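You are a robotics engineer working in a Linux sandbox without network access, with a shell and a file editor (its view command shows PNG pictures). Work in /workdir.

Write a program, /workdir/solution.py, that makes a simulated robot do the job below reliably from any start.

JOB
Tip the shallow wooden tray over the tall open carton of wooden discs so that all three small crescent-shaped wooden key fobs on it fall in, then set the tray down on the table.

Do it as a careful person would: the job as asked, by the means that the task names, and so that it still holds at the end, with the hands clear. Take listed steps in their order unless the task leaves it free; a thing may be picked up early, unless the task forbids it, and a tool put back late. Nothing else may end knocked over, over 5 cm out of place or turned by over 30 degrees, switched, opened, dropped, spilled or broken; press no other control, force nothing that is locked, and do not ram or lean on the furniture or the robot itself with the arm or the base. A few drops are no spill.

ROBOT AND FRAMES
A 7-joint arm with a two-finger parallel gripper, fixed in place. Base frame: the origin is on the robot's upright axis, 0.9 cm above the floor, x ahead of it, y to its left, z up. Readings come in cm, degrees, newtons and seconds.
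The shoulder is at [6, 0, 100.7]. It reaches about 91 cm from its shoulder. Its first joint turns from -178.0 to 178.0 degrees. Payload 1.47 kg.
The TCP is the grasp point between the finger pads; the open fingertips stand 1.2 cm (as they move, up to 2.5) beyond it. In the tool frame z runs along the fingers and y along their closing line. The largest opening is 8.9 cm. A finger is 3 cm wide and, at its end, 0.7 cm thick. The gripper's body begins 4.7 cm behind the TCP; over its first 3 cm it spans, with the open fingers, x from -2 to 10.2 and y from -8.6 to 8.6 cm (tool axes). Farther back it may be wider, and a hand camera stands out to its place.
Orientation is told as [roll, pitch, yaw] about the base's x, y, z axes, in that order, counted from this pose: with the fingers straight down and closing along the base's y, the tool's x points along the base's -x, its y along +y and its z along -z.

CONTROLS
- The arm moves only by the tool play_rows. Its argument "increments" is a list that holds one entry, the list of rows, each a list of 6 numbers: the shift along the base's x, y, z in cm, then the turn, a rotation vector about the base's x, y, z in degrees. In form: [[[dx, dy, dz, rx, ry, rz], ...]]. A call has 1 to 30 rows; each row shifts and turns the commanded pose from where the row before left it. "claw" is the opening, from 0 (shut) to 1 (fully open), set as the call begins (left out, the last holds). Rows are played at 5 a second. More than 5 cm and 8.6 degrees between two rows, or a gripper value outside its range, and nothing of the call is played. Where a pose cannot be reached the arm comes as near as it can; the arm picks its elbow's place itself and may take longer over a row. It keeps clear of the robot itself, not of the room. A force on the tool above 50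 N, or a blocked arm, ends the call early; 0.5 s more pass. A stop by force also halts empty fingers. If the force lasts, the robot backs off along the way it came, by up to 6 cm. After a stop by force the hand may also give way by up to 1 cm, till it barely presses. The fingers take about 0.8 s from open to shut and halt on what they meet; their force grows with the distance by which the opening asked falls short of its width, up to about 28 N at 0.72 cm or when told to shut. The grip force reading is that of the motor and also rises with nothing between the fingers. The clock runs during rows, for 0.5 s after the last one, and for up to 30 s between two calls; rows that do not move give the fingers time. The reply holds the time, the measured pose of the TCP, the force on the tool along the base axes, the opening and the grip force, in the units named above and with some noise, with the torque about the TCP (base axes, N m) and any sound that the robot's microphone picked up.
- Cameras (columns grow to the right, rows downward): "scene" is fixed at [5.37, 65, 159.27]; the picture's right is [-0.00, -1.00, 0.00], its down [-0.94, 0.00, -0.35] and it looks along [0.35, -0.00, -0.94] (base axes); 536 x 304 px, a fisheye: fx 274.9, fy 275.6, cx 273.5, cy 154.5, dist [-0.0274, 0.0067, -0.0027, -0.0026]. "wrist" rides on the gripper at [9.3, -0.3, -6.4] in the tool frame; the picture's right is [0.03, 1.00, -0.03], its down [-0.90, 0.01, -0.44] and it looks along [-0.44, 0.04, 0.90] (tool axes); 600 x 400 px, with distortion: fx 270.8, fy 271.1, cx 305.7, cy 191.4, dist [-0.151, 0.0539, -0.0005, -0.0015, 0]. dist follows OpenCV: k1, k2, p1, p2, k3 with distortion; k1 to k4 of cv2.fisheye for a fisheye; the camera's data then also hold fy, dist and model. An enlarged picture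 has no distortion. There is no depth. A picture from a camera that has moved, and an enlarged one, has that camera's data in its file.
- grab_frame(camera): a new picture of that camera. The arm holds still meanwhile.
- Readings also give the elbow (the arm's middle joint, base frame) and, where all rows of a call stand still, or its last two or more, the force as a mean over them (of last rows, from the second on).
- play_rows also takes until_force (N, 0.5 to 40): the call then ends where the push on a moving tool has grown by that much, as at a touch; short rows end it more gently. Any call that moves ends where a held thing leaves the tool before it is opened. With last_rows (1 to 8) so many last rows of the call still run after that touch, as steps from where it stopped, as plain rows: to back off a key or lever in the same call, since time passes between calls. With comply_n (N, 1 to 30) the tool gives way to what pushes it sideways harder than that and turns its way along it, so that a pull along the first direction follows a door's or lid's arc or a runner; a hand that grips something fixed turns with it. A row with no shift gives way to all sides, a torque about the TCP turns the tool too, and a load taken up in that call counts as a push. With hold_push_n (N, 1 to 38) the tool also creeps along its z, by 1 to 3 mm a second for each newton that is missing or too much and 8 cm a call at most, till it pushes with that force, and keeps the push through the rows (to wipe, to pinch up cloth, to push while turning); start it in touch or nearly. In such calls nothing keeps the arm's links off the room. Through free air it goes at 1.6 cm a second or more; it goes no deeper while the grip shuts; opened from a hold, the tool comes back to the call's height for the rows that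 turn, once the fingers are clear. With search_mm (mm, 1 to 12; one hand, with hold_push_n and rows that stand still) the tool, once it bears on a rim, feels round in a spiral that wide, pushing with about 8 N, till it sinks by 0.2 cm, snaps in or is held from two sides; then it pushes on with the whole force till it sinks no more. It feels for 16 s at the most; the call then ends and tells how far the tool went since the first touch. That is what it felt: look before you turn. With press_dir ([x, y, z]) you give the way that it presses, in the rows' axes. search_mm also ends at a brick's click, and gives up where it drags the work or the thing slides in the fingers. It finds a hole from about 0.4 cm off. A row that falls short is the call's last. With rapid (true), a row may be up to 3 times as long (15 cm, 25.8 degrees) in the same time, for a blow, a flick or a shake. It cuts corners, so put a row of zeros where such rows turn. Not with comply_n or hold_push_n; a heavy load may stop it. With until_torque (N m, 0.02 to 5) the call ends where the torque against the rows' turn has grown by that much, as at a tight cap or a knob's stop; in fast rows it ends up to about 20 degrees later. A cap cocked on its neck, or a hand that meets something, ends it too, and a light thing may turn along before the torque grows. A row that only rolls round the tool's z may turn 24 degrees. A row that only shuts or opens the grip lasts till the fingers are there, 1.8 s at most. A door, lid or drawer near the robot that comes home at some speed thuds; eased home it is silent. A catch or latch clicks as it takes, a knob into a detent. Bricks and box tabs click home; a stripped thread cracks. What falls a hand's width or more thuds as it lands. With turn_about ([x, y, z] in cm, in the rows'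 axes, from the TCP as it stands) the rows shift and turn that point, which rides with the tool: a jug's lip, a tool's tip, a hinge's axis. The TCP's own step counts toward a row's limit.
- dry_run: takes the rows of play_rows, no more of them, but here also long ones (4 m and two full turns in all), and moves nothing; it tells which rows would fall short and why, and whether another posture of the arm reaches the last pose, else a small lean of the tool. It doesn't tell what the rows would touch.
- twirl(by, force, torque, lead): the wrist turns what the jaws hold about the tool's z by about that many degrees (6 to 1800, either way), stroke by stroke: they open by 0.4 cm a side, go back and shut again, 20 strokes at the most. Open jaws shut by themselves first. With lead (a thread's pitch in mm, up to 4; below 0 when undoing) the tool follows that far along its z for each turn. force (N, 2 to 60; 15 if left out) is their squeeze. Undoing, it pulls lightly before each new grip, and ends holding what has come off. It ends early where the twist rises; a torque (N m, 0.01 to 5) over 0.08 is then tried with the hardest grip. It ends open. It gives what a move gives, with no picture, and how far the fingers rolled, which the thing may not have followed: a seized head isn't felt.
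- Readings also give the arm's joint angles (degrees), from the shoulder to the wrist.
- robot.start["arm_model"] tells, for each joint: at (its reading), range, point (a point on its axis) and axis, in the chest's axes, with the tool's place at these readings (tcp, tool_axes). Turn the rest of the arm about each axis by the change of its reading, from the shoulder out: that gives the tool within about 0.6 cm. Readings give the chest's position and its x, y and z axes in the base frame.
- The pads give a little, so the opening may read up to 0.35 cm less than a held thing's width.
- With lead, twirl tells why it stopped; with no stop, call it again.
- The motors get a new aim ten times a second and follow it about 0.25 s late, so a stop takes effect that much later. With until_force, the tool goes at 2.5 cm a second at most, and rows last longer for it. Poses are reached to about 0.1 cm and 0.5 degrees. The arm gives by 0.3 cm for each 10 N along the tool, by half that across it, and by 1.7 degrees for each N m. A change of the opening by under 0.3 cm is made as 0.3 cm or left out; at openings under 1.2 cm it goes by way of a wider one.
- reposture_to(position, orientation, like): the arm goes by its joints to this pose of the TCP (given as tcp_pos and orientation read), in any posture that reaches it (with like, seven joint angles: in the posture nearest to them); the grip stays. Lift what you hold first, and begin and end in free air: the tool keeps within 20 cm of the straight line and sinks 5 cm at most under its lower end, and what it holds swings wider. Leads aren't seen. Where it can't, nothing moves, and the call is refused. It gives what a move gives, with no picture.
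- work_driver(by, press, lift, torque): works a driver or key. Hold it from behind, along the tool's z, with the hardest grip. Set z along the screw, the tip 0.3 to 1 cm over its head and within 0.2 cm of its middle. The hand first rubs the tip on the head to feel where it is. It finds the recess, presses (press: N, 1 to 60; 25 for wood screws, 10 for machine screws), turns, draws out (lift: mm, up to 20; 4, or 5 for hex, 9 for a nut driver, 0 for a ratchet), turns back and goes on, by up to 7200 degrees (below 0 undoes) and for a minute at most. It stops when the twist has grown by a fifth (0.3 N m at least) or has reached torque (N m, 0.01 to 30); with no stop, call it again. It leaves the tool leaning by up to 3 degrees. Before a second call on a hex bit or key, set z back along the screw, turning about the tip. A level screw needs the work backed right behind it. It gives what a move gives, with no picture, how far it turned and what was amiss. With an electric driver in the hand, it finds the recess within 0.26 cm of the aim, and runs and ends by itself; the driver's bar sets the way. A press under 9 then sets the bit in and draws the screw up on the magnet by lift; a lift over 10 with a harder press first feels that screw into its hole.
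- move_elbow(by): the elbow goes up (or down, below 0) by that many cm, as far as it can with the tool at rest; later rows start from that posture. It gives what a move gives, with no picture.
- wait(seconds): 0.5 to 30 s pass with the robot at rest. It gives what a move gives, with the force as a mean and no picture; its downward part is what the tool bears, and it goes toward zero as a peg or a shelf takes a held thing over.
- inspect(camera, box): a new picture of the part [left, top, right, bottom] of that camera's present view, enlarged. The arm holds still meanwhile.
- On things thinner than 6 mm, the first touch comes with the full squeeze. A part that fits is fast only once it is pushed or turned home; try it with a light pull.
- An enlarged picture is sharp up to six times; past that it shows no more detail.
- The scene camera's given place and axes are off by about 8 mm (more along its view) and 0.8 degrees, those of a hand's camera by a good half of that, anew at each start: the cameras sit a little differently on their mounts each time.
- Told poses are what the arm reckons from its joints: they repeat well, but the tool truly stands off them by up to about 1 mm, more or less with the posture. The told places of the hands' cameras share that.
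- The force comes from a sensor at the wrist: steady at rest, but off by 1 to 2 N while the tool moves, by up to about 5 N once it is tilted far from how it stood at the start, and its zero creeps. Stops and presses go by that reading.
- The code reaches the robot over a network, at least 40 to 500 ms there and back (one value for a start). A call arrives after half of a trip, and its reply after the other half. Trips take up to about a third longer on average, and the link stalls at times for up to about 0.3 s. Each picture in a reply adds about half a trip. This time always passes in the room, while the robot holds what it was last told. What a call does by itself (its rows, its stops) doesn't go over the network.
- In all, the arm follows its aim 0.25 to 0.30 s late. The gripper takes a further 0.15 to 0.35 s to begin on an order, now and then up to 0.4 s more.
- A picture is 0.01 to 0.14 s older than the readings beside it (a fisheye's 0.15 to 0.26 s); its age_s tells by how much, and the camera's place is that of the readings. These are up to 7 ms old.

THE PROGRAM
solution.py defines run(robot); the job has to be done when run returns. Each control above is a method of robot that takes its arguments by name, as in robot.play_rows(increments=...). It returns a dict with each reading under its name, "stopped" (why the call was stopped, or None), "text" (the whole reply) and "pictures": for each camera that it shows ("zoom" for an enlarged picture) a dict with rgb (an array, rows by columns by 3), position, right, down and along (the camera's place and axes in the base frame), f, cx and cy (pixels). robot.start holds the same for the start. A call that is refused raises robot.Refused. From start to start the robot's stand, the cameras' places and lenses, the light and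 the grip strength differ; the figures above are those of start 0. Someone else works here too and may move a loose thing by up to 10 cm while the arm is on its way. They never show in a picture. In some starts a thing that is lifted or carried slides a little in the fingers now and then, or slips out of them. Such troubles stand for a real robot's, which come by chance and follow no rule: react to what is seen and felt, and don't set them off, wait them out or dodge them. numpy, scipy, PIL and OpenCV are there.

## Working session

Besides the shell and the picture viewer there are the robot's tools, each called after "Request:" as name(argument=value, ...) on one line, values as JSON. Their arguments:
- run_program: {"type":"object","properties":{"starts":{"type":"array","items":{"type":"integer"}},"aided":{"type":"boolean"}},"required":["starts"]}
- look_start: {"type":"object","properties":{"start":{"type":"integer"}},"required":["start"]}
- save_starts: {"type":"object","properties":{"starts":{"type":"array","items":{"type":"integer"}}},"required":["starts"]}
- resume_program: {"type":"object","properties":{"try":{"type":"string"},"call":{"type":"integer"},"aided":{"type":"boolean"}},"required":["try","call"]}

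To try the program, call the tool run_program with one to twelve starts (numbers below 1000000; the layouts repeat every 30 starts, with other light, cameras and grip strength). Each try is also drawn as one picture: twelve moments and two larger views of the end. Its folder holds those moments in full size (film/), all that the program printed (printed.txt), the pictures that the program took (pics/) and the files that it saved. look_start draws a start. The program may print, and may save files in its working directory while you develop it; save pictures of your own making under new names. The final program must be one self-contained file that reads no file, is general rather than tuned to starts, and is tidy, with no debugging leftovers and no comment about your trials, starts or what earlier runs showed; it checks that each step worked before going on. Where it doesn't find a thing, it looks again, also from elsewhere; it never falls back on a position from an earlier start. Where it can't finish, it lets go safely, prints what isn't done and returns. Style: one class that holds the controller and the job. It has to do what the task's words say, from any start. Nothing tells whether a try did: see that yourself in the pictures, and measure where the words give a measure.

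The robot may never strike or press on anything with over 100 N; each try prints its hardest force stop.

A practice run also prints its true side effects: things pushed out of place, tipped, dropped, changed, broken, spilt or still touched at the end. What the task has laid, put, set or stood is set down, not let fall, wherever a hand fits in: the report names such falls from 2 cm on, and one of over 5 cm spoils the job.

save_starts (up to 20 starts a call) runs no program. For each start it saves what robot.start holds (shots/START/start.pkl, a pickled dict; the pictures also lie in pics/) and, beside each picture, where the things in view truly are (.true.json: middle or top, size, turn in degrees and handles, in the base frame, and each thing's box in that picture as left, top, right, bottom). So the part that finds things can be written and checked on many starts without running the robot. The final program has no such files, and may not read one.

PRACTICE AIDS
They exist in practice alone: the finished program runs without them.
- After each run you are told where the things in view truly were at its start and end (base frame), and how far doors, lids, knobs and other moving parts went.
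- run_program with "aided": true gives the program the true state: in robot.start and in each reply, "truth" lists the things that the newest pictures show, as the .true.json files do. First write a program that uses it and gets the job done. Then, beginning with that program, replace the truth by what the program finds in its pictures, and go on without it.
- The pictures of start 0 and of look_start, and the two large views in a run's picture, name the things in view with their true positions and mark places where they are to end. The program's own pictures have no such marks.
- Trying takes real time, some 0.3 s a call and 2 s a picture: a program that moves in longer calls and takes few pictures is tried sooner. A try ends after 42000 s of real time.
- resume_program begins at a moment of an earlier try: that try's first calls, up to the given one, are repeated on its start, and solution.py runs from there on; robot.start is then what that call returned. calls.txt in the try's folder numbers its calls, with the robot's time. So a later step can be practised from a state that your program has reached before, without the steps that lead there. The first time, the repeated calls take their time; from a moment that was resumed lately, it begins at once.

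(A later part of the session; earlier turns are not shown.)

```bash
cd /workdir && ls && wc -l dev/main.py && cat dev/main.py | sed -n 1,420p
```

```text
cams.py
dev
ed.py
heap.py
heap2.py
heap3.py
hl.py
hv.py
ik.py
lay.py
lg.py
lipv.py
m.png
m_scene0.png
m_scene12.png
m_scene24.png
m_scene36.png
m_wrist0.png
m_wrist12.png
m_wrist24.png
m_wrist36.png
mk.py
mont.py
pics
pk.py
pv.py
rel.py
runs
shots
sl.sh
sli.py
solution.py
start0
summ.py
sumr.sh
t1.py
t10.py
t11.py
t12.py
t2.py
t3.py
t4.py
t5.py
t6.py
t7.py
t8.py
t9.py
879 dev/main.py
"""Tip a shallow tray of key fobs into a tall carton, then set the tray back on the table.

The wrist camera finds both things. The fingers pinch a long wall of the tray, leaning back so
that the camera keeps the pouring lip in sight, and the tray is turned about that lip in the
carton's mouth. After any trouble the tray is set down and the table is looked at afresh.

Lengths are in cm, angles in degrees, places in the base frame unless told otherwise. A box (the
tray or the carton) is given by the middle of its rim, its yaw and its size; its first axis is
the way of pouring: along the tray, and across the carton.
"""
from contextlib import suppress
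from copy import deepcopy
from types import SimpleNamespace

import cv2
import numpy as np
from scipy.optimize import least_squares
from scipy.spatial.transform import Rotation

X, Y, Z = np.eye(3)
FINGERS_DOWN = np.diag([-1.0, 1.0, -1.0])
SHOULDER = np.array([6.0, 0.0, 100.7])
FULL_OPENING = 8.9
FINGER_REACH = 2.47  # of nearly shut fingers, beyond the TCP
FINGER_WIDTH = 3.0
CAMERA_CORNER = np.array([10.2, 0, -4.7])  # of the gripper's body, in the tool frame

# Nominal sizes, by which the things are recognised; the actual ones are measured.
SIZES = {"tray": np.array([20.0, 14.0, 2.2]), "carton": np.array([10.2, 20.6, 13.4])}
WALL = 0.5  # thickness of the tray's walls and floor
FOB_SIZE = np.array([4.2, 2.0, 0.8])
FOB_COUNT = 3
SIDES = ((0, 1), (1, 1), (0, -1), (1, -1))  # a box's sides, as axis and sign

PINCH_OPENING = 3.0
LIP_DEPTH = 2.5  # below the carton's rim, for a short fall that leaves the discs lying
RIM_CLEARANCE = 3.5
CARRY_HEIGHT = 3.0  # over the table; a slip does little harm from there
CARRY_STEP = 2.8  # for each row
POUR_TILT = 128
# By the tray's tilt: its roll, which gathers the fobs in the near half of the lip, and the lip's
# place from the middle of the carton's rim, such that they land on the middle of the discs.
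POUR_PATH = {0: (0, -1.0, 0.5, RIM_CLEARANCE),
             13: (8, -1.0, 0.7, 3.0),
             70: (8, -1.0, 1.6, 2.2),
             82: (2, -1.0, 1.6, 2.2),
             102: (2, -1.7, 1.6, 2.2)}
MAX_ROUNDS = 16
MAX_REGRIPS = 5
MAX_REPEATS = 6  # of one and the same trouble


# ---------------------------------------------------------------- geometry

def turn(axis, angle):
    return Rotation.from_rotvec(axis * angle, degrees=True).as_matrix()


def wrap(angle, period=360):
    return (angle + period / 2) % period - period / 2


def bearing(point):
    """The direction in which a point lies from the shoulder."""
    return np.degrees(np.arctan2(point[1] - SHOULDER[1], point[0] - SHOULDER[0]))


def make_pose(tcp, axes):
    return SimpleNamespace(tcp=np.array(tcp, float), axes=axes)


def shifted(pose, shift):
    return make_pose(pose.tcp + shift, pose.axes)


def tool_axes(roll, pitch, yaw):
    return Rotation.from_euler("xyz", [roll, pitch, yaw], degrees=True).as_matrix() @ FINGERS_DOWN


def row_between(start, end):
    spin = Rotation.from_matrix(end.axes @ start.axes.T).as_rotvec(degrees=True)
    return np.concatenate([end.tcp - start.tcp, spin])


def finger_corner(axes):
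    """From the TCP to the lowest corner of fingers that lean with the camera uppermost."""
    return axes @ [-FINGER_WIDTH / 2, 0, FINGER_REACH]


def make_box(rim, yaw, size):
    return SimpleNamespace(rim=np.array(rim, float), yaw=yaw, size=np.array(size, float),
                           axes=turn(Z, yaw))


def distance(box, other):
    return np.linalg.norm((box.rim - other.rim)[:2])


def box_corners(size):
    """A box's corners in its own frame; the first four are those at the lip."""
    return np.array([(x, y, z) for x in (0.5, -0.5) for y in (0.5, -0.5) for z in (0, -1)]) * size


def side_points(size, axis, sign):
    """Points along one outer edge of a box's rim, and their outward normal, in its own frame."""
    points = np.zeros((30, 3))
    points[:, axis] = sign * size[axis] / 2
    points[:, 1 - axis] = np.linspace(-0.45, 0.45, len(points)) * size[1 - axis]
    return points, sign * np.eye(3)[axis]


def level_grid(middle, yaw, reach_x, reach_y, step):
    """A level grid of points; its first index runs along the yaw."""
    x, y = (np.arange(-round(reach / step), round(reach / step) + 1) * step
            for reach in (reach_x, reach_y))
    return middle + (x[:, None, None] * X + y[None, :, None] * Y) @ turn(Z, yaw).T


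def make_grip(view, tray):
    """How the tray sits in the hand, from the view (or just the pose) at which it is pinched.

    Its slide is what has changed since: the shifts along the tray and upwards, the twist
    between the pads, and the turn about the pinched wall.
    """
    pinch = finger_corner(view.axes) + Z
    return SimpleNamespace(view=view, size=tray.size, axes=view.axes.T @ tray.axes,
                           offset=pinch @ view.axes, pinch=(view.tcp + pinch - tray.rim) @ tray.axes,
                           slide=np.zeros(4))


def held_points(pose, grip, points, slide=None):
    """Where points of the held tray's own frame are, for one slide or for an array of them."""
    along, up, twist, sag = np.transpose(grip.slide if slide is None else slide)
    swing = Rotation.from_rotvec(np.stack([sag, twist, 0 * up], -1), degrees=True)
    shift = np.stack([along, 0 * up, up], -1)
    moved = (points - grip.pinch) @ swing.inv().as_matrix() + shift[..., None, :]
    return pose.tcp + (grip.offset + moved @ grip.axes.T) @ pose.axes.T


def holding_pose(grip, point, place, axes):
    """The tool's pose that gives the held tray these axes, with a point of it at a place."""
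    pose = make_pose(np.zeros(3), axes @ turn(Y, -grip.slide[2]) @ grip.axes.T)
    return shifted(pose, place - held_points(pose, grip, point[None])[0])


# ---------------------------------------------------------------- pictures

def camera_axes(camera):
    return np.array([camera["right"], camera["down"], camera["along"]], float).T


def correct_view(view, mount_error):
    """Set a view's true place and axes from the told ones and the camera's error on its mount."""
    told = camera_axes(view.camera)
    view.eye = view.camera["position"] + told @ mount_error[:3]
    view.sight = told @ turn(mount_error[3:], 1)


def make_view(camera, mount, mount_error, opening):
    """A wrist picture with the tool's pose, and the part of it that the fingers leave free."""
    rgb = cv2.GaussianBlur(np.asarray(camera["rgb"], np.float32), (0, 0), 1.0)
    told = camera_axes(camera)
    view = SimpleNamespace(camera=camera, rgb=rgb, warmth=rgb[..., 0] - 0.7 * rgb[..., 2],
                           free=np.ones(rgb.shape[:2], np.float32),
                           tcp=camera["position"] + told @ mount.tcp, axes=told @ mount.axes)
    correct_view(view, mount_error)
    tip = 1.7 if opening > 7 else 3.0
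    for sign in (-1, 1):
        finger = [(x, sign * (opening / 2 + y), z) for x in (-2.0, 2.0)
                  for y, z in ((-0.6, tip), (1.6, tip), (-0.6, -4.5), (5.0, -4.5))]
        hide(view, view.tcp + np.array(finger) @ view.axes.T)
    return view


def project(view, points):
    camera = view.camera
    local = (points - view.eye) @ view.sight
    depth = np.maximum(local[..., 2], 0.1)
    x, y = local[..., 0] / depth, local[..., 1] / depth
    k1, k2, p1, p2, k3 = camera["dist"]
    r2 = np.minimum(x * x + y * y, 3.5)
    gain = 1 + r2 * (k1 + r2 * (k2 + r2 * k3)) + 2 * (p1 * y.clip(-2, 2) + p2 * x.clip(-2, 2))
    return np.stack([camera["cx"] + camera["f"] * (x * gain + p2 * r2),
                     camera["cy"] + camera["fy"] * (y * gain + p1 * r2)], -1)


def hide(view, corners):
    """Mark a convex body, and so what lies behind it, as not to be looked at."""
    outline = cv2.convexHull(project(view, corners).clip(-4000, 4000).astype(np.int32))
    cv2.fillConvexPoly(view.free, outline, 0)


def without(view, boxes):
    """A copy of the view in which these boxes are hidden."""
    view = deepcopy(view)
    for box in boxes:
        hide(view, box.rim + box_corners(box.size) @ box.axes.T)
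    return view


def sample(image, pixels):
    """The image's values at a two-dimensional array of pixels; zero outside it."""
    return cv2.remap(image, pixels.clip(-9, 9999).astype(np.float32), None, cv2.INTER_LINEAR)


def wood_map(view):
    """From 0 to 1, how clearly each pixel is warmer in colour than the dark table."""
    red, _, blue = view.rgb.transpose(2, 0, 1)
    tint = (red - blue) / (red + blue + 12)
    dark = red + blue < np.percentile(red + blue, 50)
    return np.clip((tint - np.median(tint[dark]) - 0.07) / 0.08, 0, 1)


def texture(view, contrast):
    """From -1 to 1, the picture's fine detail, which saturates at about this contrast."""
    grey = np.log(view.rgb.mean(2) + 10)
    detail = cv2.GaussianBlur(grey, (0, 0), 1.5) - cv2.GaussianBlur(grey, (0, 0), 6)
    return np.tanh(detail / contrast) * view.free


def likeness(a, b):
    return (a * b).sum(-1) / np.sqrt((a * a).sum(-1) * (b * b).sum(-1) + 1e-9)


def table_height(first, second):
    """The height of the level plane on which two views from above agree, or None."""
    details = [(view, texture(view, 0.1)) for view in (first, second)]
    middle = (first.eye + second.eye) / 2
    grid = level_grid(middle, 0, 42, 42, 0.6)

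    def agreement(depth):
        return likeness(*(sample(detail, project(view, grid - depth * Z)).ravel()
                          for view, detail in details))

    depth = max(np.arange(35, 75, 1.0), key=agreement)
    depth = max(depth + np.arange(-1, 1.1, 0.2), key=agreement)
    return middle[2] - depth if agreement(depth) > 0.2 else None


def search_box(view, table_z, size):
    """The likeliest place of a wood-coloured box of this size on the table, or None."""
    step, reach = 0.5, min(62, round(1.2 * (view.eye[2] - table_z)))
    foot = np.array([view.eye[0], view.eye[1], table_z])
    places = level_grid(np.zeros(3), 0, reach, reach, step)
    wood = wood_map(view)
    layers = np.dstack([sample(shown * view.free, project(view, foot + height * Z + places))
                        for height in (size[2], 0) for shown in (wood, 1 - wood)])
    count = len(layers)
    rows, columns = np.round(size[:2] * 0.8 / step).astype(int) | 1
    best_score, best = 0.45, None
    for yaw in range(-90, 90, 4):
        spin = cv2.getRotationMatrix2D((count // 2, count // 2), -yaw, 1)
        turned = cv2.warpAffine(layers, spin, (count, count))
        contrasts = []
        for axis, sign in SIDES:
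            strips = cv2.blur(turned, (columns, 1) if axis == 0 else (1, rows))
            inside, outside = (np.roll(strips, -sign * round((size[axis] / 2 + gap) / step), axis)
                               for gap in (-0.9, 1.0))
            # Where a wall's outer face is in sight, the outline runs along its foot.
            face_seen = -sign * places[..., axis] > size[axis] / 2
            contrasts.append(np.where(face_seen, inside[..., 2] * outside[..., 3],
                                      inside[..., 0] * outside[..., 1]))
        filled = cv2.blur(turned[..., 0], (columns, rows))
        score = (0.7 * np.mean(contrasts, 0) + 0.3 * np.min(contrasts, 0)) * np.minimum(2 * filled, 1)
        peak = np.unravel_index(score.argmax(), score.shape)
        if score[peak] > best_score:
            rim = foot + size[2] * Z + turn(Z, yaw) @ places[peak]
            rightwards = bearing(rim) - 90
            best_score = score[peak]
            best = make_box(rim, rightwards + wrap(yaw - rightwards, 180), size)
    return best


def trace_outline(view, box, span):
    """For each side, the rays to the sharpest fall from wood to table near the box's outline."""
    offsets = np.arange(-span - 0.2, span + 0.21, 0.05)
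    sides = []
    for axis, sign in SIDES:
        points, normal = side_points(box.size, axis, sign)
        at_foot = (view.eye - box.rim) @ box.axes @ normal > box.size[axis] / 2
        comb = points[:, None] + offsets[:, None] * normal - at_foot * box.size[2] * Z
        comb = box.rim + comb @ box.axes.T
        pixels = project(view, comb)
        warmth = sample(view.warmth, pixels)
        fall = (warmth[:, :-8] - warmth[:, 8:]) / (np.abs(warmth).max(1, keepdims=True) + 10)
        seen = sample(view.free, pixels).min(1) > 0.99
        edges = comb[np.arange(len(comb)), fall.argmax(1) + 4][seen & (fall.max(1) > 0.2)]
        sides.append(SimpleNamespace(view=view, axis=axis, sign=sign, at_foot=at_foot,
                                     rays=(edges - view.eye) @ view.sight, seen=seen.sum()))
    return sides


def outline_errors(side, box):
    eye, rays = side.view.eye, side.rays @ side.view.sight.T
    hits = eye + rays * (box.rim[2] - side.at_foot * box.size[2] - eye[2]) / rays[:, 2:]
    return side.sign * (hits - box.rim) @ box.axes[:, side.axis] - box.size[side.axis] / 2


def fit_box(view, guess, least_sides=4):
    """The box fitted to its outline from a near guess; None unless the picture bears it out.

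    Where fewer than three sides may be in sight, the box's height is left as it is.
    """
    stiffness = np.array([0.05, 0.05, 0.05 if least_sides > 2 else 50, 0.05])

    def changed(change):
        return make_box(guess.rim + change[:3], guess.yaw + change[3], guess.size)

    def errors(change, sides):
        box = changed(change)
        return np.concatenate([outline_errors(side, box) for side in sides] + [stiffness * change])

    change = np.zeros(4)
    for span in (1.6, 0.9, 0.6):
        sides = trace_outline(view, changed(change), span)
        change = least_squares(errors, change, args=(sides,), loss="cauchy", f_scale=span / 4).x
    box = changed(change)
    support = [np.sum(np.abs(outline_errors(side, box)) < 0.45) / side.seen
               for side in sides if side.seen >= 6]
    if (len(support) < least_sides or np.sum(1 - np.array(support)) > min(0.6, len(support) / 4)
            or abs(change[2]) > 0.1 * (view.eye[2] - guess.rim[2])):
        return None
    return box


def adjust_scene(boxes, outlines, table_z, mount_error, table_felt):
    """Fit the boxes, the table's height and the camera's error on its mount to all outlines."""
    views = {id(side.view): side.view for name in boxes for side in outlines[name]}

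    def unpack(values):
        return {name: make_box([x, y, values[6] + size[2]], yaw, size)
                for name, (x, y, yaw, *size) in zip(boxes, values[7:].reshape(-1, 6))}

    def errors(values):
        for view in views.values():
            correct_view(view, values[:6])
        parts = [values[:6] / 0.5, [20 * table_felt * (values[6] - table_z)]]
        for name, box in unpack(values).items():
            parts.append((box.size / SIZES[name] - 1) / 0.04)
            parts += [3 * outline_errors(side, box) for side in outlines[name]]
        return np.concatenate(parts)

    values = np.concatenate([mount_error, [table_z]]
                            + [[*box.rim[:2], box.yaw, *box.size] for box in boxes.values()])
    values = least_squares(errors, values, loss="soft_l1", ftol=1e-4, max_nfev=20).x
    return unpack(values), values[6], values[:6]


def fobs_on_tray(view, tray):
    """About how many fobs lie on the tray, and the points of its floor that they cover."""
    step = 0.1
    floor = level_grid((WALL - tray.size[2]) * Z, 0, *(tray.size[:2] / 2 - WALL - 0.8), step)
    pixels = project(view, tray.rim + floor @ tray.axes.T)
    shade = np.log(sample(view.rgb, pixels) + 12)
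    energy = 0
    for axis in (0, 1):
        # The grain and the walls' shadows run straight across the floor; the fobs' edges don't.
        slope = np.gradient(shade, step, axis=axis)
        straight = np.median(slope, axis=1 - axis, keepdims=True)
        energy = energy + np.minimum(slope ** 2, (slope - straight) ** 2).mean(2)
    edges = ((energy > 0.4 ** 2) & (sample(view.free, pixels) > 0.99)).astype(np.uint8)
    covered = np.zeros_like(edges)
    count = 0
    for contour in cv2.findContours(edges, cv2.RETR_EXTERNAL, cv2.CHAIN_APPROX_SIMPLE)[0]:
        hull = cv2.convexHull(contour)
        area = cv2.contourArea(hull) * step ** 2
        if area > 1.5 and min(cv2.minAreaRect(hull)[1]) * step > 0.8:
            cv2.fillConvexPoly(covered, hull, 1)
            count += max(1, round(area / 9.5))
    return count, tray.rim + floor[covered > 0] @ tray.axes.T


def fobs_on_table(view, table_z):
    """How many wood-coloured things of a fob's size lie free on the table."""
    step = 0.15
    pixels = project(view, level_grid([*view.eye[:2], table_z + FOB_SIZE[2]], 0, 30, 30, step))
    wood = np.pad(sample(wood_map(view), pixels), 1)
    unseen = np.pad(sample(view.free, pixels), 1) < 0.99
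    _, labels, stats, _ = cv2.connectedComponentsWithStats(((wood > 0.5) | unseen).astype(np.uint8))
    count = 0
    for label, area in enumerate(stats[:, cv2.CC_STAT_AREA] * step ** 2):
        if 0.55 < area / FOB_SIZE[:2].prod() < 1.4 and wood[labels == label].mean() > 0.93:
            sides = cv2.minAreaRect(np.argwhere(labels == label).astype(np.float32) * step)[1]
            count += np.allclose(sorted(sides, reverse=True), FOB_SIZE[:2] + 0.5, atol=0.7)
    return count


def track_tray(view, grip):
    """The held tray's slide with which its floor and rim look as they did when it was pinched."""
    random = np.random.default_rng(0)
    ahead, aside = grip.size[:2] / 2
    floor = WALL - grip.size[2]
    points = np.vstack([
        random.uniform([0, WALL - aside, floor], [ahead - 2, aside - 2, floor], (700, 3)),
        random.uniform([ahead - WALL, -aside, 0], [ahead + 0.1, aside, 0], (300, 3)),
        random.uniform([0, aside - WALL, 0], [ahead, aside + 0.1, 0], (200, 3))])
    pixels = project(grip.view, held_points(grip.view, grip, points, np.zeros((1, 4))))
    before = sample(texture(grip.view, 0.015), pixels)[0]
    points, before = points[before != 0], before[before != 0]
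    detail = texture(view, 0.015)

    def ranked(slides):
        now = sample(detail, project(view, held_points(view, grip, points, slides)))
        change = np.sum(((slides - grip.slide) / [1.3, 1.5, 4, 4]) ** 2, 1)
        impossible = (slides[:, 1] > 0.15) | (slides[:, 1] < floor + 0.3)
        return slides[np.argsort(0.04 * change + impossible - likeness(now, before))]

    slides = grip.slide + random.normal(size=(4000, 4)) * [0.7, 0.8, 3, 1.5]
    for spread in (1, 0.7, 0.4, 0.2, 0.1):
        leaders = ranked(np.vstack([slides, grip.slide]))[:20]
        scatter = random.normal(size=(400, 4)) * [0.15, 0.15, 1.2, 0.6] * spread
        slides = np.vstack([leaders, np.repeat(leaders, 20, 0) + scatter])
    return ranked(slides)[0]


# ---------------------------------------------------------------- controller and job

class TrayTipper:
    """The controller and the job. A step that doesn't work out raises RuntimeError."""
```

```bash
cd /workdir && cat dev/scen.py; cat dev/dbg.py; cat mk.py; cat sl.sh; cat ed.py
```

```text
_run0=run
def _shift(j,name,d):
    b=j.boxes[name]; j.boxes[name]=make_box(b.rim+j.boxes['carton'].axes@np.r_[d,0],b.yaw,b.size)
def run(robot):
    key=tuple([t for t in robot.start['truth'] if t['name']=='open carton'][0]['centre'][:2])
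    T=TrayTipper; plan=T.plan_pinch
    if key in ((62.5,37.5),(50.2,50.9)):   # layouts 2, 4: plans for moved things, then forced swing
        def p(s,f):
            if not hasattr(s,'_done'):
                s._done=1; keep=dict(s.boxes); out=dict(s.outlines)
                for name in ('tray','carton'):
                    res=[]
                    for a in range(0,360,45):
                        _shift(s,name,10*turn(Z,a)[:2,0])
                        try: r=plan(s,np.zeros((0,3))); res.append((a,r[0],round(s.boxes['tray'].yaw-keep['tray'].yaw),s.swing))
                        except RuntimeError: res.append((a,'NONE'))
                        s.boxes=dict(keep); s.outlines=dict(out)
                    _p('PLANS',name,res)
            r=plan(s,f); s.swing=-16 if key[0]>60 else -32; return r
        T.plan_pinch=p
    if key==(56.0,42.8):   # layout 0: wrong carton beliefs
        offs=[(-4,0),(4,0),(0,-3)]; lift=T.lift_tray
        def l(s):
            if offs: _shift(s,'carton',offs.pop(0)); _p('SHIFTED')
            lift(s)
        T.lift_tray=l
    if key==(56.2,40.3):   # layout 6: deliberate spill on the table
        def c(s):
            b=s.boxes['carton']; s.boxes['carton']=make_box(b.rim+b.axes@[-27,-10,-12.4],b.yaw,b.size)
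            s.follow([s.pour_pose(s.grip,0)]); s.follow(s.pour_arc(s.grip,0,70),spin=3)
            s.follow(s.pour_arc(s.grip,70,114,1.0),spin=3); s.play([np.zeros(6)]*4); s.follow(s.pour_arc(s.grip,114,0,3)); s.boxes['carton']=b
            s.home=make_box(b.rim+b.axes@[-42,-17,-11],b.yaw,s.home.size)
        T.carry_to_carton=c; T.tip_tray=lambda s:None
    _run0(robot)


# ======== development wrapper
import pickle as _pk, copy as _cp, traceback as _tb
np.set_printoptions(precision=2,suppress=True,linewidth=200)
_S=SimpleNamespace(log=None,job=None,n=0,T={},fobs=[])
def _p(*a):
    print('%5.1f'%_S.job.reading['clock'],*a,file=_S.log); _S.log.flush()
def _note(r):
    fobs=[]
    for t in r.get('truth',[]):
        if t['name']=='wooden drying tray': _S.T['tray']=t
        if t['name']=='open carton': _S.T['carton']=t
        if t['name']=='wooden key fob': fobs.append(t['centre'])
    _S.fobs=fobs
def _err(name,b):
    t=_S.T.get(name)
    if b is None: return None
    if not t: return np.r_[b.rim,b.yaw]
    return np.r_[b.rim-np.r_[t['centre'][:2],t['foot_top_z'][1]],wrap(b.yaw-t['yaw'],180)]
def _wrap(name,after):
    holder=TrayTipper if hasattr(TrayTipper,name) else None
    f=getattr(holder,name) if holder else globals()[name]
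    def g(*a,**k):
        try: r=f(*a,**k)
        except RuntimeError as e:
            if name=='do_round': _p('TROUBLE',e)
            raise
        after(r,*a,**k); return r
    if holder: setattr(holder,name,g)
    else: globals()[name]=g
class _R:
    def __init__(s,r): s.r=r; s.start=r.start; s.Refused=r.Refused; _note(r.start)
    def __getattr__(s,n):
        def g(**k):
            if n=='play_rows' and _S.job.grip and _S.drop:
                _S.calls+=1
                if _S.calls==_S.drop[0]:
                    rows=k['increments'][0]; m=max(1,int(_S.drop[1]*len(rows))); _S.drop=None
                    r=s.r.play_rows(increments=[rows[:m]]); _note(r); _p('FORCED DROP',r['tcp_pos'],r['orientation'],_S.T.get('tray'))
                    s.r.play_rows(increments=[rows[m:m+2] or [[0]*6]],claw=0.15)
                    k=dict(increments=[[[0]*6]*3],claw=0)
            r=getattr(s.r,n)(**k); _note(r)
            if n=='play_rows': _p('  mv',len(k['increments'][0]),r['tcp_pos'],r['orientation'],r['width'],r['grasp_force'],'J',[round(j) for j in r['joint angles']],(r['stopped'] or '')[:70],[l for l in r['text'].split('\n') if 'sound' in l or 'short' in l or 'thud' in l] or '', _S.T.get('tray',{}).get('centre',''))
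            if n=='reposture_to': _p('elbow',r['elbow'],r['joint angles'],r['stopped'],r['text'][:150].replace('\n',' | '))
            if n=='dry_run' and 'short' in r['text']: _p('dry',r['text'][:130])
            if n=='grab_frame': _S.n+=1; _S.truth=r.get('truth')
            return r
        return g
def _dump(tag,view,**k):
    j=_S.job
    _pk.dump(dict(camera=view.camera,mount=j.mount,me=j.mount_error,w=j.reading['width'],truth=_S.truth,boxes=j.boxes,table_z=j.table_z,**k),open(f'{_S.n:02d}_{tag}.pkl','wb'))
def _trk(r,view,grip):
    _dump('trk',view); t=_S.T.get('tray'); e=''
    if t:
        A=view.axes@grip.axes; c=np.array([[0,0,-1.1]])
        e=f"true shift {(t['centre']-held_points(view,grip,c,np.zeros(4))[0])@A} err {(held_points(view,grip,c,r)[0]-t['centre'])@A} tilt {t['tilt']}"
    _p('track',np.round(r,1),e)
_wrap('track_tray',_trk)
_wrap('look',lambda r,s:(_dump('v',r),setattr(_S,'view',r)))
_wrap('find',lambda r,s,name,*a,**k:_p('find',_S.n,name,_err(name,s.boxes[name]) if r else 'NO'))
_wrap('adjust',lambda r,s:_p('adjust',s.mount_error,*[f'{n} {_err(n,b)} {b.size}' for n,b in s.boxes.items()]))
_wrap('table_height',lambda r,*a:_p('table',r))
_wrap('fobs_on_tray',lambda r,*a:_p('fobs',r[0],len(r[1])))
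_wrap('plan_pinch',lambda r,s,*a:_p('plan',r,s.swing))
_wrap('look_at_load',lambda r,s:_p('cartonchk',[(int(x.seen),len(x.rays),round(float(np.median(outline_errors(x,s.boxes['carton']))),1) if len(x.rays) else 0) for x in trace_outline(r,s.boxes['carton'],0.8)]))
_wrap('fit_box',lambda r,v,g,least_sides=4:least_sides or _p('refit',r and round(distance(r,g),2)))
_wrap('fobs_on_table',lambda r,*a:_p('strays',r))
_wrap('do_round',lambda r,s:None)
_DROPS={}
def run(robot):
    _S.log=open('log.txt','w'); _S.job=TrayTipper(_R(robot))
    _S.calls=0; _S.key=tuple(_S.T.get('carton',{}).get('centre',[])[:2]); _S.drop=_DROPS.get(_S.key)
    try:
        _S.job.work()
        j=_S.job
        if _S.T and len(j.boxes)==2: j.look_over('carton'); j.rise_to(118); j.follow(j.route([make_pose([35,-25,120],tool_axes(0,0,140))]),exact=False)
    except Exception: _p(_tb.format_exc()); raise
# usage: mk.py start:call:fraction ...   (builds a practice solution.py with forced drops)
import sys,json,glob
D={}
for a in sys.argv[1:]:
    s,c,f=a.split(':')
    for g in glob.glob(f'shots/{s}/pics/*.true.json')+glob.glob(f'shots/{s}/*.true.json'):
        T=json.load(open(g)); T=T if isinstance(T,list) else T.get('things',T)
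        for t in T:
            if t['name']=='open carton': D[tuple(t['centre'][:2])]=(int(c),float(f))
print(D)
open('solution.py','w').write(open('dev/main.py').read()+open('dev/dbg.py').read().replace('_DROPS={}',f'_DROPS={D}'))
awk -v a=$2 -v b=$3 '$1+0>=a && $1+0<=b' runs/$1/log.txt | grep -vE "find|adjust|cartonchk" | sed -E 's/ J \[[^]]*\]//; s/the force on the tool changed.*aske?//' | cut -c1-150
s=open('dev/main.py').read()
def rep(a,b):
    global s
    assert s.count(a)==1,(s.count(a),a)
    s=s.replace(a,b)
def between(a,b,new):
    global s
    i=s.index(a); j=s.index(b,i); s=s[:i]+new+s[j:]
def save(): open('dev/main.py','w').write(s)
```

```bash
cd /workdir && sed -n 420,880p dev/main.py
```

```text
    def __init__(self, robot):
        self.robot = robot
        self.reading = robot.start
        camera = robot.start["pictures"]["wrist"]
        self.mount = make_pose((self.pose.tcp - camera["position"]) @ camera_axes(camera),
                               camera_axes(camera).T @ self.pose.axes)
        self.mount_error = np.zeros(6)
        self.table_z = None
        self.table_felt = False
        self.boxes = {}
        self.outlines = {}
        self.home = None  # where the tray was first taken from
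        self.grip = None
        self.swing = 0  # of the way of pouring towards the robot, to save reach
        self.low_way_blocked = False
        self.doubted_carton = None
        self.regrips = 0
        self.pours = 0
        self.fobs_poured = 0
        self.tray_set_down = True

    # ---- moving

    @property
    def pose(self):
        return make_pose(self.reading["tcp_pos"], tool_axes(*self.reading["orientation"]))

    def play(self, rows, **options):
        """Play rows, and give the reason if they were stopped."""
        for first in range(0, len(rows), 30):
            self.reading = self.robot.play_rows(
                increments=[np.array(rows[first:first + 30], float).tolist()], **options)
            if self.grip and self.reading["width"] < WALL / 3:
                self.lose_grip()
                raise RuntimeError("the tray left the fingers")
            if self.reading["stopped"]:
                return self.reading["stopped"]
        return None

    def lose_grip(self):
        """Note that the tray is no longer held, and is to be looked for below where it was."""
        self.boxes["tray"].rim[:2] = held_points(self.pose, self.grip, np.zeros((1, 3)))[0, :2]
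        self.outlines["tray"] = []
        self.grip = None

    def rows_along(self, poses, step, spin):
        rows = []
        for start, end in zip([self.pose] + poses, poses):
            row = row_between(start, end)
            count = int(max(np.linalg.norm(row[:3]) / step, np.linalg.norm(row[3:]) / spin)) + 1
            rows += [row / count] * count
        return rows

    def follow(self, poses, step=4.5, spin=8.4, opening=None, exact=True):
        """Go through the poses, and check that the last one is reached."""
        options = {} if opening is None else {"claw": opening / FULL_OPENING}
        for _ in range(2):
            stopped = self.play(self.rows_along(poses, step, spin) + [np.zeros(6)], **options)
            miss = row_between(self.pose, poses[-1])
            if np.linalg.norm(miss[:3]) < 0.5 and np.linalg.norm(miss[3:]) < 2.5:
                return
            if stopped:
                break
            poses = poses[-1:]
        if exact:
            raise RuntimeError(stopped or "the arm fell short of a pose")

    def route(self, goals):
        """Poses through the goals that turn the hand the way round which its last joint allows."""
        poses, start, wrist = [], self.pose, self.reading["joint angles"][6]
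        for goal in goals:
            begin, end = (Rotation.from_matrix(pose.axes @ FINGERS_DOWN).as_euler("xyz", degrees=True)
                          for pose in (start, goal))
            wrist += wrap(bearing(goal.tcp) - bearing(start.tcp))
            final_wrist = wrap(bearing(goal.tcp) + 180 - end[2])
            change = end - begin
            change[2] = wrist - final_wrist + wrap(change[2] - wrist + final_wrist)
            for share in np.linspace(0, 1, int(abs(change[2]) / 45) + 2)[1:]:
                poses.append(make_pose(start.tcp + share * (goal.tcp - start.tcp),
                                       tool_axes(*(begin + share * change))))
            start, wrist = goal, final_wrist
        return poses

    def in_reach(self, poses):
        rows = [row_between(start, end).tolist() for start, end in zip([self.pose] + poses, poses)]
        return "fall short" not in self.robot.dry_run(increments=[rows])["text"]

    def set_fingers(self, opening):
        self.play([np.zeros(6)] * 3, claw=opening / FULL_OPENING)

    def sink(self, depth):
        """Sink gently, and tell whether something bore the hand within that depth."""
        return bool(self.play([[0, 0, -0.25, 0, 0, 0]] * round(depth / 0.25), until_force=3))

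    def touch_down(self, depth):
        if not self.sink(depth):
            raise RuntimeError("felt nothing under the hand")

    def rise_to(self, height, **options):
        if self.pose.tcp[2] < height - 0.5:
            self.follow([shifted(self.pose, (height - self.pose.tcp[2]) * Z)], **options)

    def rise_clear(self):
        """Take the empty hand straight up, above everything on the table."""
        if self.table_z is not None:
            overhang = max(0, -(self.pose.axes @ CAMERA_CORNER)[2])
            self.rise_to(self.table_z + SIZES["carton"][2] + 6 + overhang, exact=False)

    def untwist_arm(self):
        """In free air, bring the arm back into one upright plane, from which it reaches best."""
        joints = np.array(self.reading["joint angles"])
        if abs(joints[2]) > 20:
            joints[[0, 2, 4]] = bearing(self.pose.tcp), 0, 0
            with suppress(self.robot.Refused):
                self.reading = self.robot.reposture_to(
                    position=self.reading["tcp_pos"], orientation=self.reading["orientation"],
                    like=joints.tolist())

    # ---- looking

    def look(self):
        camera = self.robot.grab_frame(camera="wrist")["pictures"]["wrist"]
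        return make_view(camera, self.mount, self.mount_error, self.reading["width"])

    def look_from(self, eye, heading, slant=0):
        """Look down from a place, slanting outwards; from nearer by if it is out of reach."""
        self.rise_clear()
        squint = np.degrees(np.arccos(self.mount.axes[2, 2]))
        for nearer in (0, 4, 8, 12):
            axes = tool_axes(0, squint + slant + 1.5 * nearer, heading + 180)
            tcp = eye - nearer * turn(Z, heading) @ X + axes @ self.mount.axes.T @ self.mount.tcp
            poses = self.route([make_pose(tcp, axes)])
            if self.in_reach(poses):
                break
        self.follow(poses, opening=FULL_OPENING, exact=False)
        self.untwist_arm()
        return self.look()

    def find(self, name, view, guess=None, least_sides=4):
        """Look for a thing in a view; if it is there, note its place and its outline."""
        others = [box for other, box in self.boxes.items() if other != name]
        view = without(view, others)
        known = self.boxes.get(name)
        guess = guess or search_box(view, self.table_z, known.size if known else SIZES[name])
        if guess and any(distance(guess, other) < 24 for other in others):
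            least_sides = max(least_sides - 1, 2)  # a close neighbour may hide one side
        box = guess and fit_box(view, guess, least_sides)
        if not box:
            return False
        unmoved = known and distance(box, known) < 2 and abs(wrap(box.yaw - known.yaw)) < 4
        earlier = self.outlines[name][-28:] if unmoved else []
        self.boxes[name] = box
        self.outlines[name] = earlier + trace_outline(view, box, 0.6)
        return True

    def adjust(self):
        boxes = {name: box for name, box in self.boxes.items() if self.outlines[name]}
        boxes, self.table_z, self.mount_error = adjust_scene(
            boxes, self.outlines, self.table_z, self.mount_error, self.table_felt)
        self.boxes.update(boxes)

    def survey(self):
        """Look round from high up, ever farther to the sides, until both things are known."""
        ahead = bearing(self.pose.tcp)
        headings = [ahead + swing for swing in (0, 25, -25, 50, -50, 75, -75, 100, -100)
                    if abs(ahead + swing) < 135]
        while len(self.boxes) < len(SIZES):
            if not headings:
                missing = " or the ".join(name for name in SIZES if name not in self.boxes)
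                self.boxes.clear()
                raise RuntimeError(f"found no trace of the {missing} on the table")
            for box in self.boxes.values():
                headings.sort(key=lambda heading: abs(heading - bearing(box.rim)))
            heading = headings.pop(0)
            views = [self.look_from(SHOULDER + turn(Z, heading) @ [52, side, 32], heading, 10)
                     for side in (-7, 7)]
            if not self.boxes and not self.table_felt:
                self.table_z = table_height(*views)
            if self.table_z is not None:
                for name in SIZES:
                    for view in views:
                        self.find(name, view)

    def look_over(self, name):
        """Find a thing from close above, searching again if it isn't there; gives the view."""
        for _ in range(4):
            self.survey()
            expected = self.boxes[name]
            view = self.look_from(expected.rim + 29 * Z, bearing(expected.rim))
            if not self.find(name, view):
                del self.boxes[name]
            elif distance(self.boxes[name], expected) < 3.5:
                return view
        raise RuntimeError(f"got no clear view of the {name}")

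    def look_at_load(self):
        """See how the tray now sits in the fingers; gives the view of what lies around it."""
        view = self.look()
        self.grip.slide = track_tray(view, self.grip)
        hide(view, held_points(view, self.grip, box_corners(self.grip.size + [0.8, 0.8, 0])))
        return view

    # ---- planning

    def lip_pose(self, grip, place, axes):
        """The tool's pose that holds the tray with its lip over a place, reaching down to it."""
        pose = holding_pose(grip, X * grip.size[0] / 2, place, axes)
        lowest = held_points(pose, grip, box_corners(grip.size)[:4])[:, 2].min()
        return shifted(pose, (place[2] - lowest) * Z)

    def side_pose(self, height):
        """The held tray at this height over the table, beside the carton's near end."""
        carton = self.boxes["carton"]
        lip = carton.size * [-0.5, -0.4, -1] + [-3, 0, height]
        return self.lip_pose(self.grip, carton.rim + carton.axes @ lip, carton.axes)

    def has_low_way(self, pose):
        """Whether the held tray can stay low between this pose and the carton's side."""
        carton = self.boxes["carton"]
        corners = (held_points(pose, self.grip, box_corners(self.grip.size)) - carton.rim) @ carton.axes
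        spin = np.linalg.norm(row_between(pose, self.side_pose(CARRY_HEIGHT))[3:])
        return not self.low_way_blocked and corners[:, 0].max() < -carton.size[0] / 2 and spin < 50

    def pour_pose(self, grip, tilt, height=None):
        """The tray at this tilt, with its lip at this height over the carton's rim."""
        carton = self.boxes["carton"]
        roll, *aim = (np.interp(tilt, list(POUR_PATH), column) for column in zip(*POUR_PATH.values()))
        aim[0] += np.interp(self.swing, [-24, -16, 0], [1, 1.9, 0])
        if height is not None:
            aim[2] = height
        axes = turn(Z, carton.yaw + self.swing) @ turn(X, roll) @ turn(Y, tilt)
        return self.lip_pose(grip, carton.rim + carton.axes @ aim, axes)

    def pour_arc(self, grip, start, end, height=None):
        tilts = np.linspace(start, end, int(abs(end - start) / 16) + 2)[1:]
        return [self.pour_pose(grip, tilt, height) for tilt in tilts]

    def home_pose(self, height):
        """The held tray at this height over the place that it was first taken from."""
        yaw = self.boxes["tray"].yaw
        axes = turn(Z, yaw + wrap(self.home.yaw - yaw, 180))
        lip = [*self.home.rim[:2], self.table_z] + axes @ [self.grip.size[0] / 2, 0, height]
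        return self.lip_pose(self.grip, lip, axes)

    def pinch_pose(self, lean, along):
        """The fingers astride the tray's right-hand wall, with their corner on its floor."""
        tray = self.boxes["tray"]
        axes = tool_axes(0, lean, tray.yaw + 180)
        corner = tray.rim + tray.axes @ [along, (WALL - tray.size[1]) / 2, WALL - tray.size[2]]
        return make_pose(corner - finger_corner(axes), axes)

    def free_spot(self, fob_points):
        """The place along the pinched wall, nearest its middle, with no fob in the way, or None."""
        tray = self.boxes["tray"]
        local = (fob_points - tray.rim) @ tray.axes
        near_wall = local[local[:, 1] < PINCH_OPENING / 2 + 1.2 - tray.size[1] / 2, 0]
        return next((along for along in (0, -1, 1, -2, 2, -3)
                     if np.all(np.abs(near_wall - along) > 0.8)), None)

    def plan_pinch(self, fob_points):
        """Choose a pinch, and a way of pouring, with which the arm reaches all the way."""
        seen = self.boxes["tray"]
        for flip, lean in ((0, 45), (0, 37), (-180, 45), (-180, 37)):
            tray = self.boxes["tray"] = make_box(seen.rim, seen.yaw + flip, seen.size)
            if flip:
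                self.outlines["tray"] = []
            along = self.free_spot(fob_points)
            if along is None:
                continue
            pinch = self.pinch_pose(lean, along)
            above = shifted(pinch, 15 * Z)
            if not self.in_reach(self.route([above, shifted(pinch, -2 * Z)])):
                continue
            grip = make_grip(pinch, tray)
            poses = self.route([above, pinch, above, self.pour_pose(grip, 0)])
            for swing in (0, -8, -16, -24, -32):
                self.swing = swing
                if self.in_reach(poses + self.pour_arc(grip, 0, POUR_TILT + 4)):
                    return lean, along
        raise RuntimeError("found no hold on the tray with which the arm can tip it over the carton")

    # ---- steps

    def pinch_tray(self, fob_points):
        lean, along = self.plan_pinch(fob_points)
        for height, least_sides in ((15, 3), (4, 2)):
            self.follow(self.route([shifted(self.pinch_pose(lean, along), height * Z)]),
                        opening=PINCH_OPENING)
            if not self.find("tray", self.look(), self.boxes["tray"], least_sides):
                raise RuntimeError("the tray isn't where it was")
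            if not self.table_felt:
                self.adjust()
        pinch = self.pinch_pose(lean, along)
        self.follow([shifted(pinch, 2.8 * Z)])
        # Going no deeper than needed keeps a tray that juts over the table's edge from tipping.
        self.sink(3.0 if self.table_felt else 4.5)
        if not -1.0 < self.pose.tcp[2] - pinch.tcp[2] < 1.2:
            raise RuntimeError("the fingers didn't come down on the tray's floor")
        floor_z = (self.pose.tcp + finger_corner(self.pose.axes))[2]
        self.play([[0, 0, 0.04, 0, 0, 0]])
        self.set_fingers(0)
        tray = None
        if 0.6 * WALL < self.reading["width"] < 1.6 * WALL:
            if not self.table_felt:
                self.table_z, self.table_felt = floor_z - WALL, True
                self.adjust()
            view = self.look()
            tray = fit_box(without(view, [self.boxes["carton"]]), self.boxes["tray"], least_sides=2)
        if not tray:
            self.set_fingers(PINCH_OPENING)
            raise RuntimeError("the fingers didn't close on the tray's wall")
        self.home = self.home or tray
        self.grip = make_grip(view, tray)
        self.tray_set_down = False

    def check_hold(self):
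        """Look at the load, and call for a new grip if it has slid far."""
        self.look_at_load()
        _, up, twist, _ = self.grip.slide
        if (up < -0.5 or abs(twist) > 8) and self.regrips < MAX_REGRIPS:
            self.regrips += 1
            raise RuntimeError("the tray has slid in the fingers")

    def check_carton(self):
        """Look at the load, and see that the carton's rim runs past it where it should."""
        carton = self.boxes["carton"]
        seen = fit_box(self.look_at_load(), carton, least_sides=0)
        # A place that was doubted before has since been borne out by a full view from above.
        if not any(box and distance(box, carton) < 1.3 for box in (seen, self.doubted_carton)):
            self.doubted_carton = carton
            raise RuntimeError("the carton isn't where it was")

    def lift_tray(self):
        """Lift it a little, away from the carton in case it lies against that."""
        tray, carton = self.boxes["tray"], self.boxes["carton"]
        away = (tray.rim - carton.rim)[:2] / distance(tray, carton)
        self.follow([shifted(self.pose, [*(1.2 * away), CARRY_HEIGHT])], step=1.0)

    def carry_to_carton(self):
        """Feel the way low over the table, rise beside the carton, and see that it is there."""
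        if self.has_low_way(self.pose):
            way = self.rows_along([self.side_pose(CARRY_HEIGHT)], step=1.0, spin=3.0)
            if self.play(way + [np.zeros(6)], until_force=3):
                self.low_way_blocked = True
                raise RuntimeError("the tray met something on its way")
            self.check_hold()
        self.rise_to(self.pour_pose(self.grip, 0).tcp[2], step=CARRY_STEP)
        self.check_hold()
        self.follow(self.route([self.pour_pose(self.grip, 0)]), step=CARRY_STEP)
        self.check_carton()

    def tip_tray(self):
        """Let the fobs slide gently to the lip, lower it into the carton, and tip them over it."""
        grip = self.grip
        creep = [self.pour_pose(grip, tilt) for tilt in np.arange(13, 29, 1.25)]
        self.follow(creep + self.pour_arc(grip, 28, 70), spin=4.0)
        self.check_carton()
        self.follow(self.pour_arc(grip, 70, 82), spin=4.0)
        height = -LIP_DEPTH
        dip = self.rows_along([self.pour_pose(grip, 82, height)], step=0.4, spin=2.0)
        # The lip stays above the rim where it lies too far askew to fit in, or meets something.
        if self.swing < -16 or self.play(dip, until_force=2.5):
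            height = 1.5
            self.follow([self.pour_pose(grip, 82, height)])
        self.follow(self.pour_arc(grip, 82, POUR_TILT, height), spin=2.5)

    def load_height(self):
        lowest = held_points(self.pose, self.grip, box_corners(self.grip.size))[:, 2].min()
        return lowest - self.table_z

    def bring_tray_down(self, pose_at):
        """Clear the carton, level the tray on the way to a place, and sink there."""
        height = self.boxes["carton"].size[2] + RIM_CLEARANCE
        self.rise_to(self.pose.tcp[2] + height - self.load_height(), step=1.5)
        forward, _, upward = (self.pose.axes @ self.grip.axes).T
        tilt = np.degrees(np.arctan2(-forward[2], upward[2]))
        if tilt > 15:
            arc = self.pour_arc(self.grip, tilt, 0, RIM_CLEARANCE)
            step = (self.side_pose(height).tcp - arc[-1].tcp) / len(arc)
            self.follow([shifted(pose, count * step) for count, pose in enumerate(arc, 1)], exact=False)
        self.look_at_load()
        self.follow(self.route([pose_at(height), pose_at(CARRY_HEIGHT)]), step=CARRY_STEP)

    def put_tray_down(self):
        """Take the tray back to its place, and let go once the table bears it."""
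        if not self.has_low_way(self.home_pose(CARRY_HEIGHT)):
            self.bring_tray_down(self.home_pose)
        elif self.load_height() > CARRY_HEIGHT + 2 or not self.has_low_way(self.pose):
            self.bring_tray_down(self.side_pose)
        self.follow([self.home_pose(CARRY_HEIGHT)], step=CARRY_STEP)
        self.look_at_load()
        self.follow([self.home_pose(1.5)], step=1.5)
        self.touch_down(4)
        if self.pose.tcp[2] > self.home_pose(1.0).tcp[2]:
            self.touch_down(3)
        self.let_go()
        self.tray_set_down = True

    def let_go(self):
        self.lose_grip()
        self.set_fingers(PINCH_OPENING)

    def do_round(self):
        """See how things stand and do what is left. Gives what is amiss once no more can be done."""
        if self.grip:
            self.put_tray_down()
        views = [self.look_over("tray"), self.look_over("carton")]
        count, fob_points = fobs_on_tray(views[0], self.boxes["tray"])
        emptied = self.pours and not count
        if emptied and self.tray_set_down:
            if any(fobs_on_table(without(view, self.boxes.values()), self.table_z) for view in views):
                return ["a fob seems to lie on the table"]
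            if self.fobs_poured < FOB_COUNT:
                return [f"only {self.fobs_poured} fobs were seen on the tray before it was tipped"]
            return []
        self.pinch_tray(fob_points)
        self.lift_tray()
        if not emptied:
            self.carry_to_carton()
            self.tip_tray()
            self.pours += 1
            self.fobs_poured += count
        self.put_tray_down()
        return None

    def give_up(self):
        """Leave the tray on whatever bears it and take the hand away; gives what is amiss."""
        if self.grip:
            with suppress(RuntimeError, self.robot.Refused):
                self.put_tray_down()
        with suppress(RuntimeError, self.robot.Refused):
            if self.grip:
                self.touch_down(self.pose.tcp[2] - self.table_z)
                self.let_go()
        with suppress(RuntimeError, self.robot.Refused):
            self.rise_clear()
        amiss = ["the tray wasn't seen to be empty" if self.pours else "the fobs aren't tipped in"]
        return amiss + ([] if self.tray_set_down else ["the tray isn't set down in its place"])

    def work(self):
        amiss, troubles = None, []
        for _ in range(MAX_ROUNDS):
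            try:
                amiss = self.do_round()
            except (RuntimeError, self.robot.Refused) as trouble:
                print(f"Trouble: {trouble}.")
                troubles.append(str(trouble))
            if amiss is not None or (troubles and troubles.count(troubles[-1]) == MAX_REPEATS):
                break
        if amiss is None:
            amiss = self.give_up()
        if amiss:
            print(f"Not done: {'; '.join(amiss)}.")
        else:
            print("Done: the fobs are tipped into the carton and the tray is on the table.")


def run(robot):
    TrayTipper(robot).work()
```

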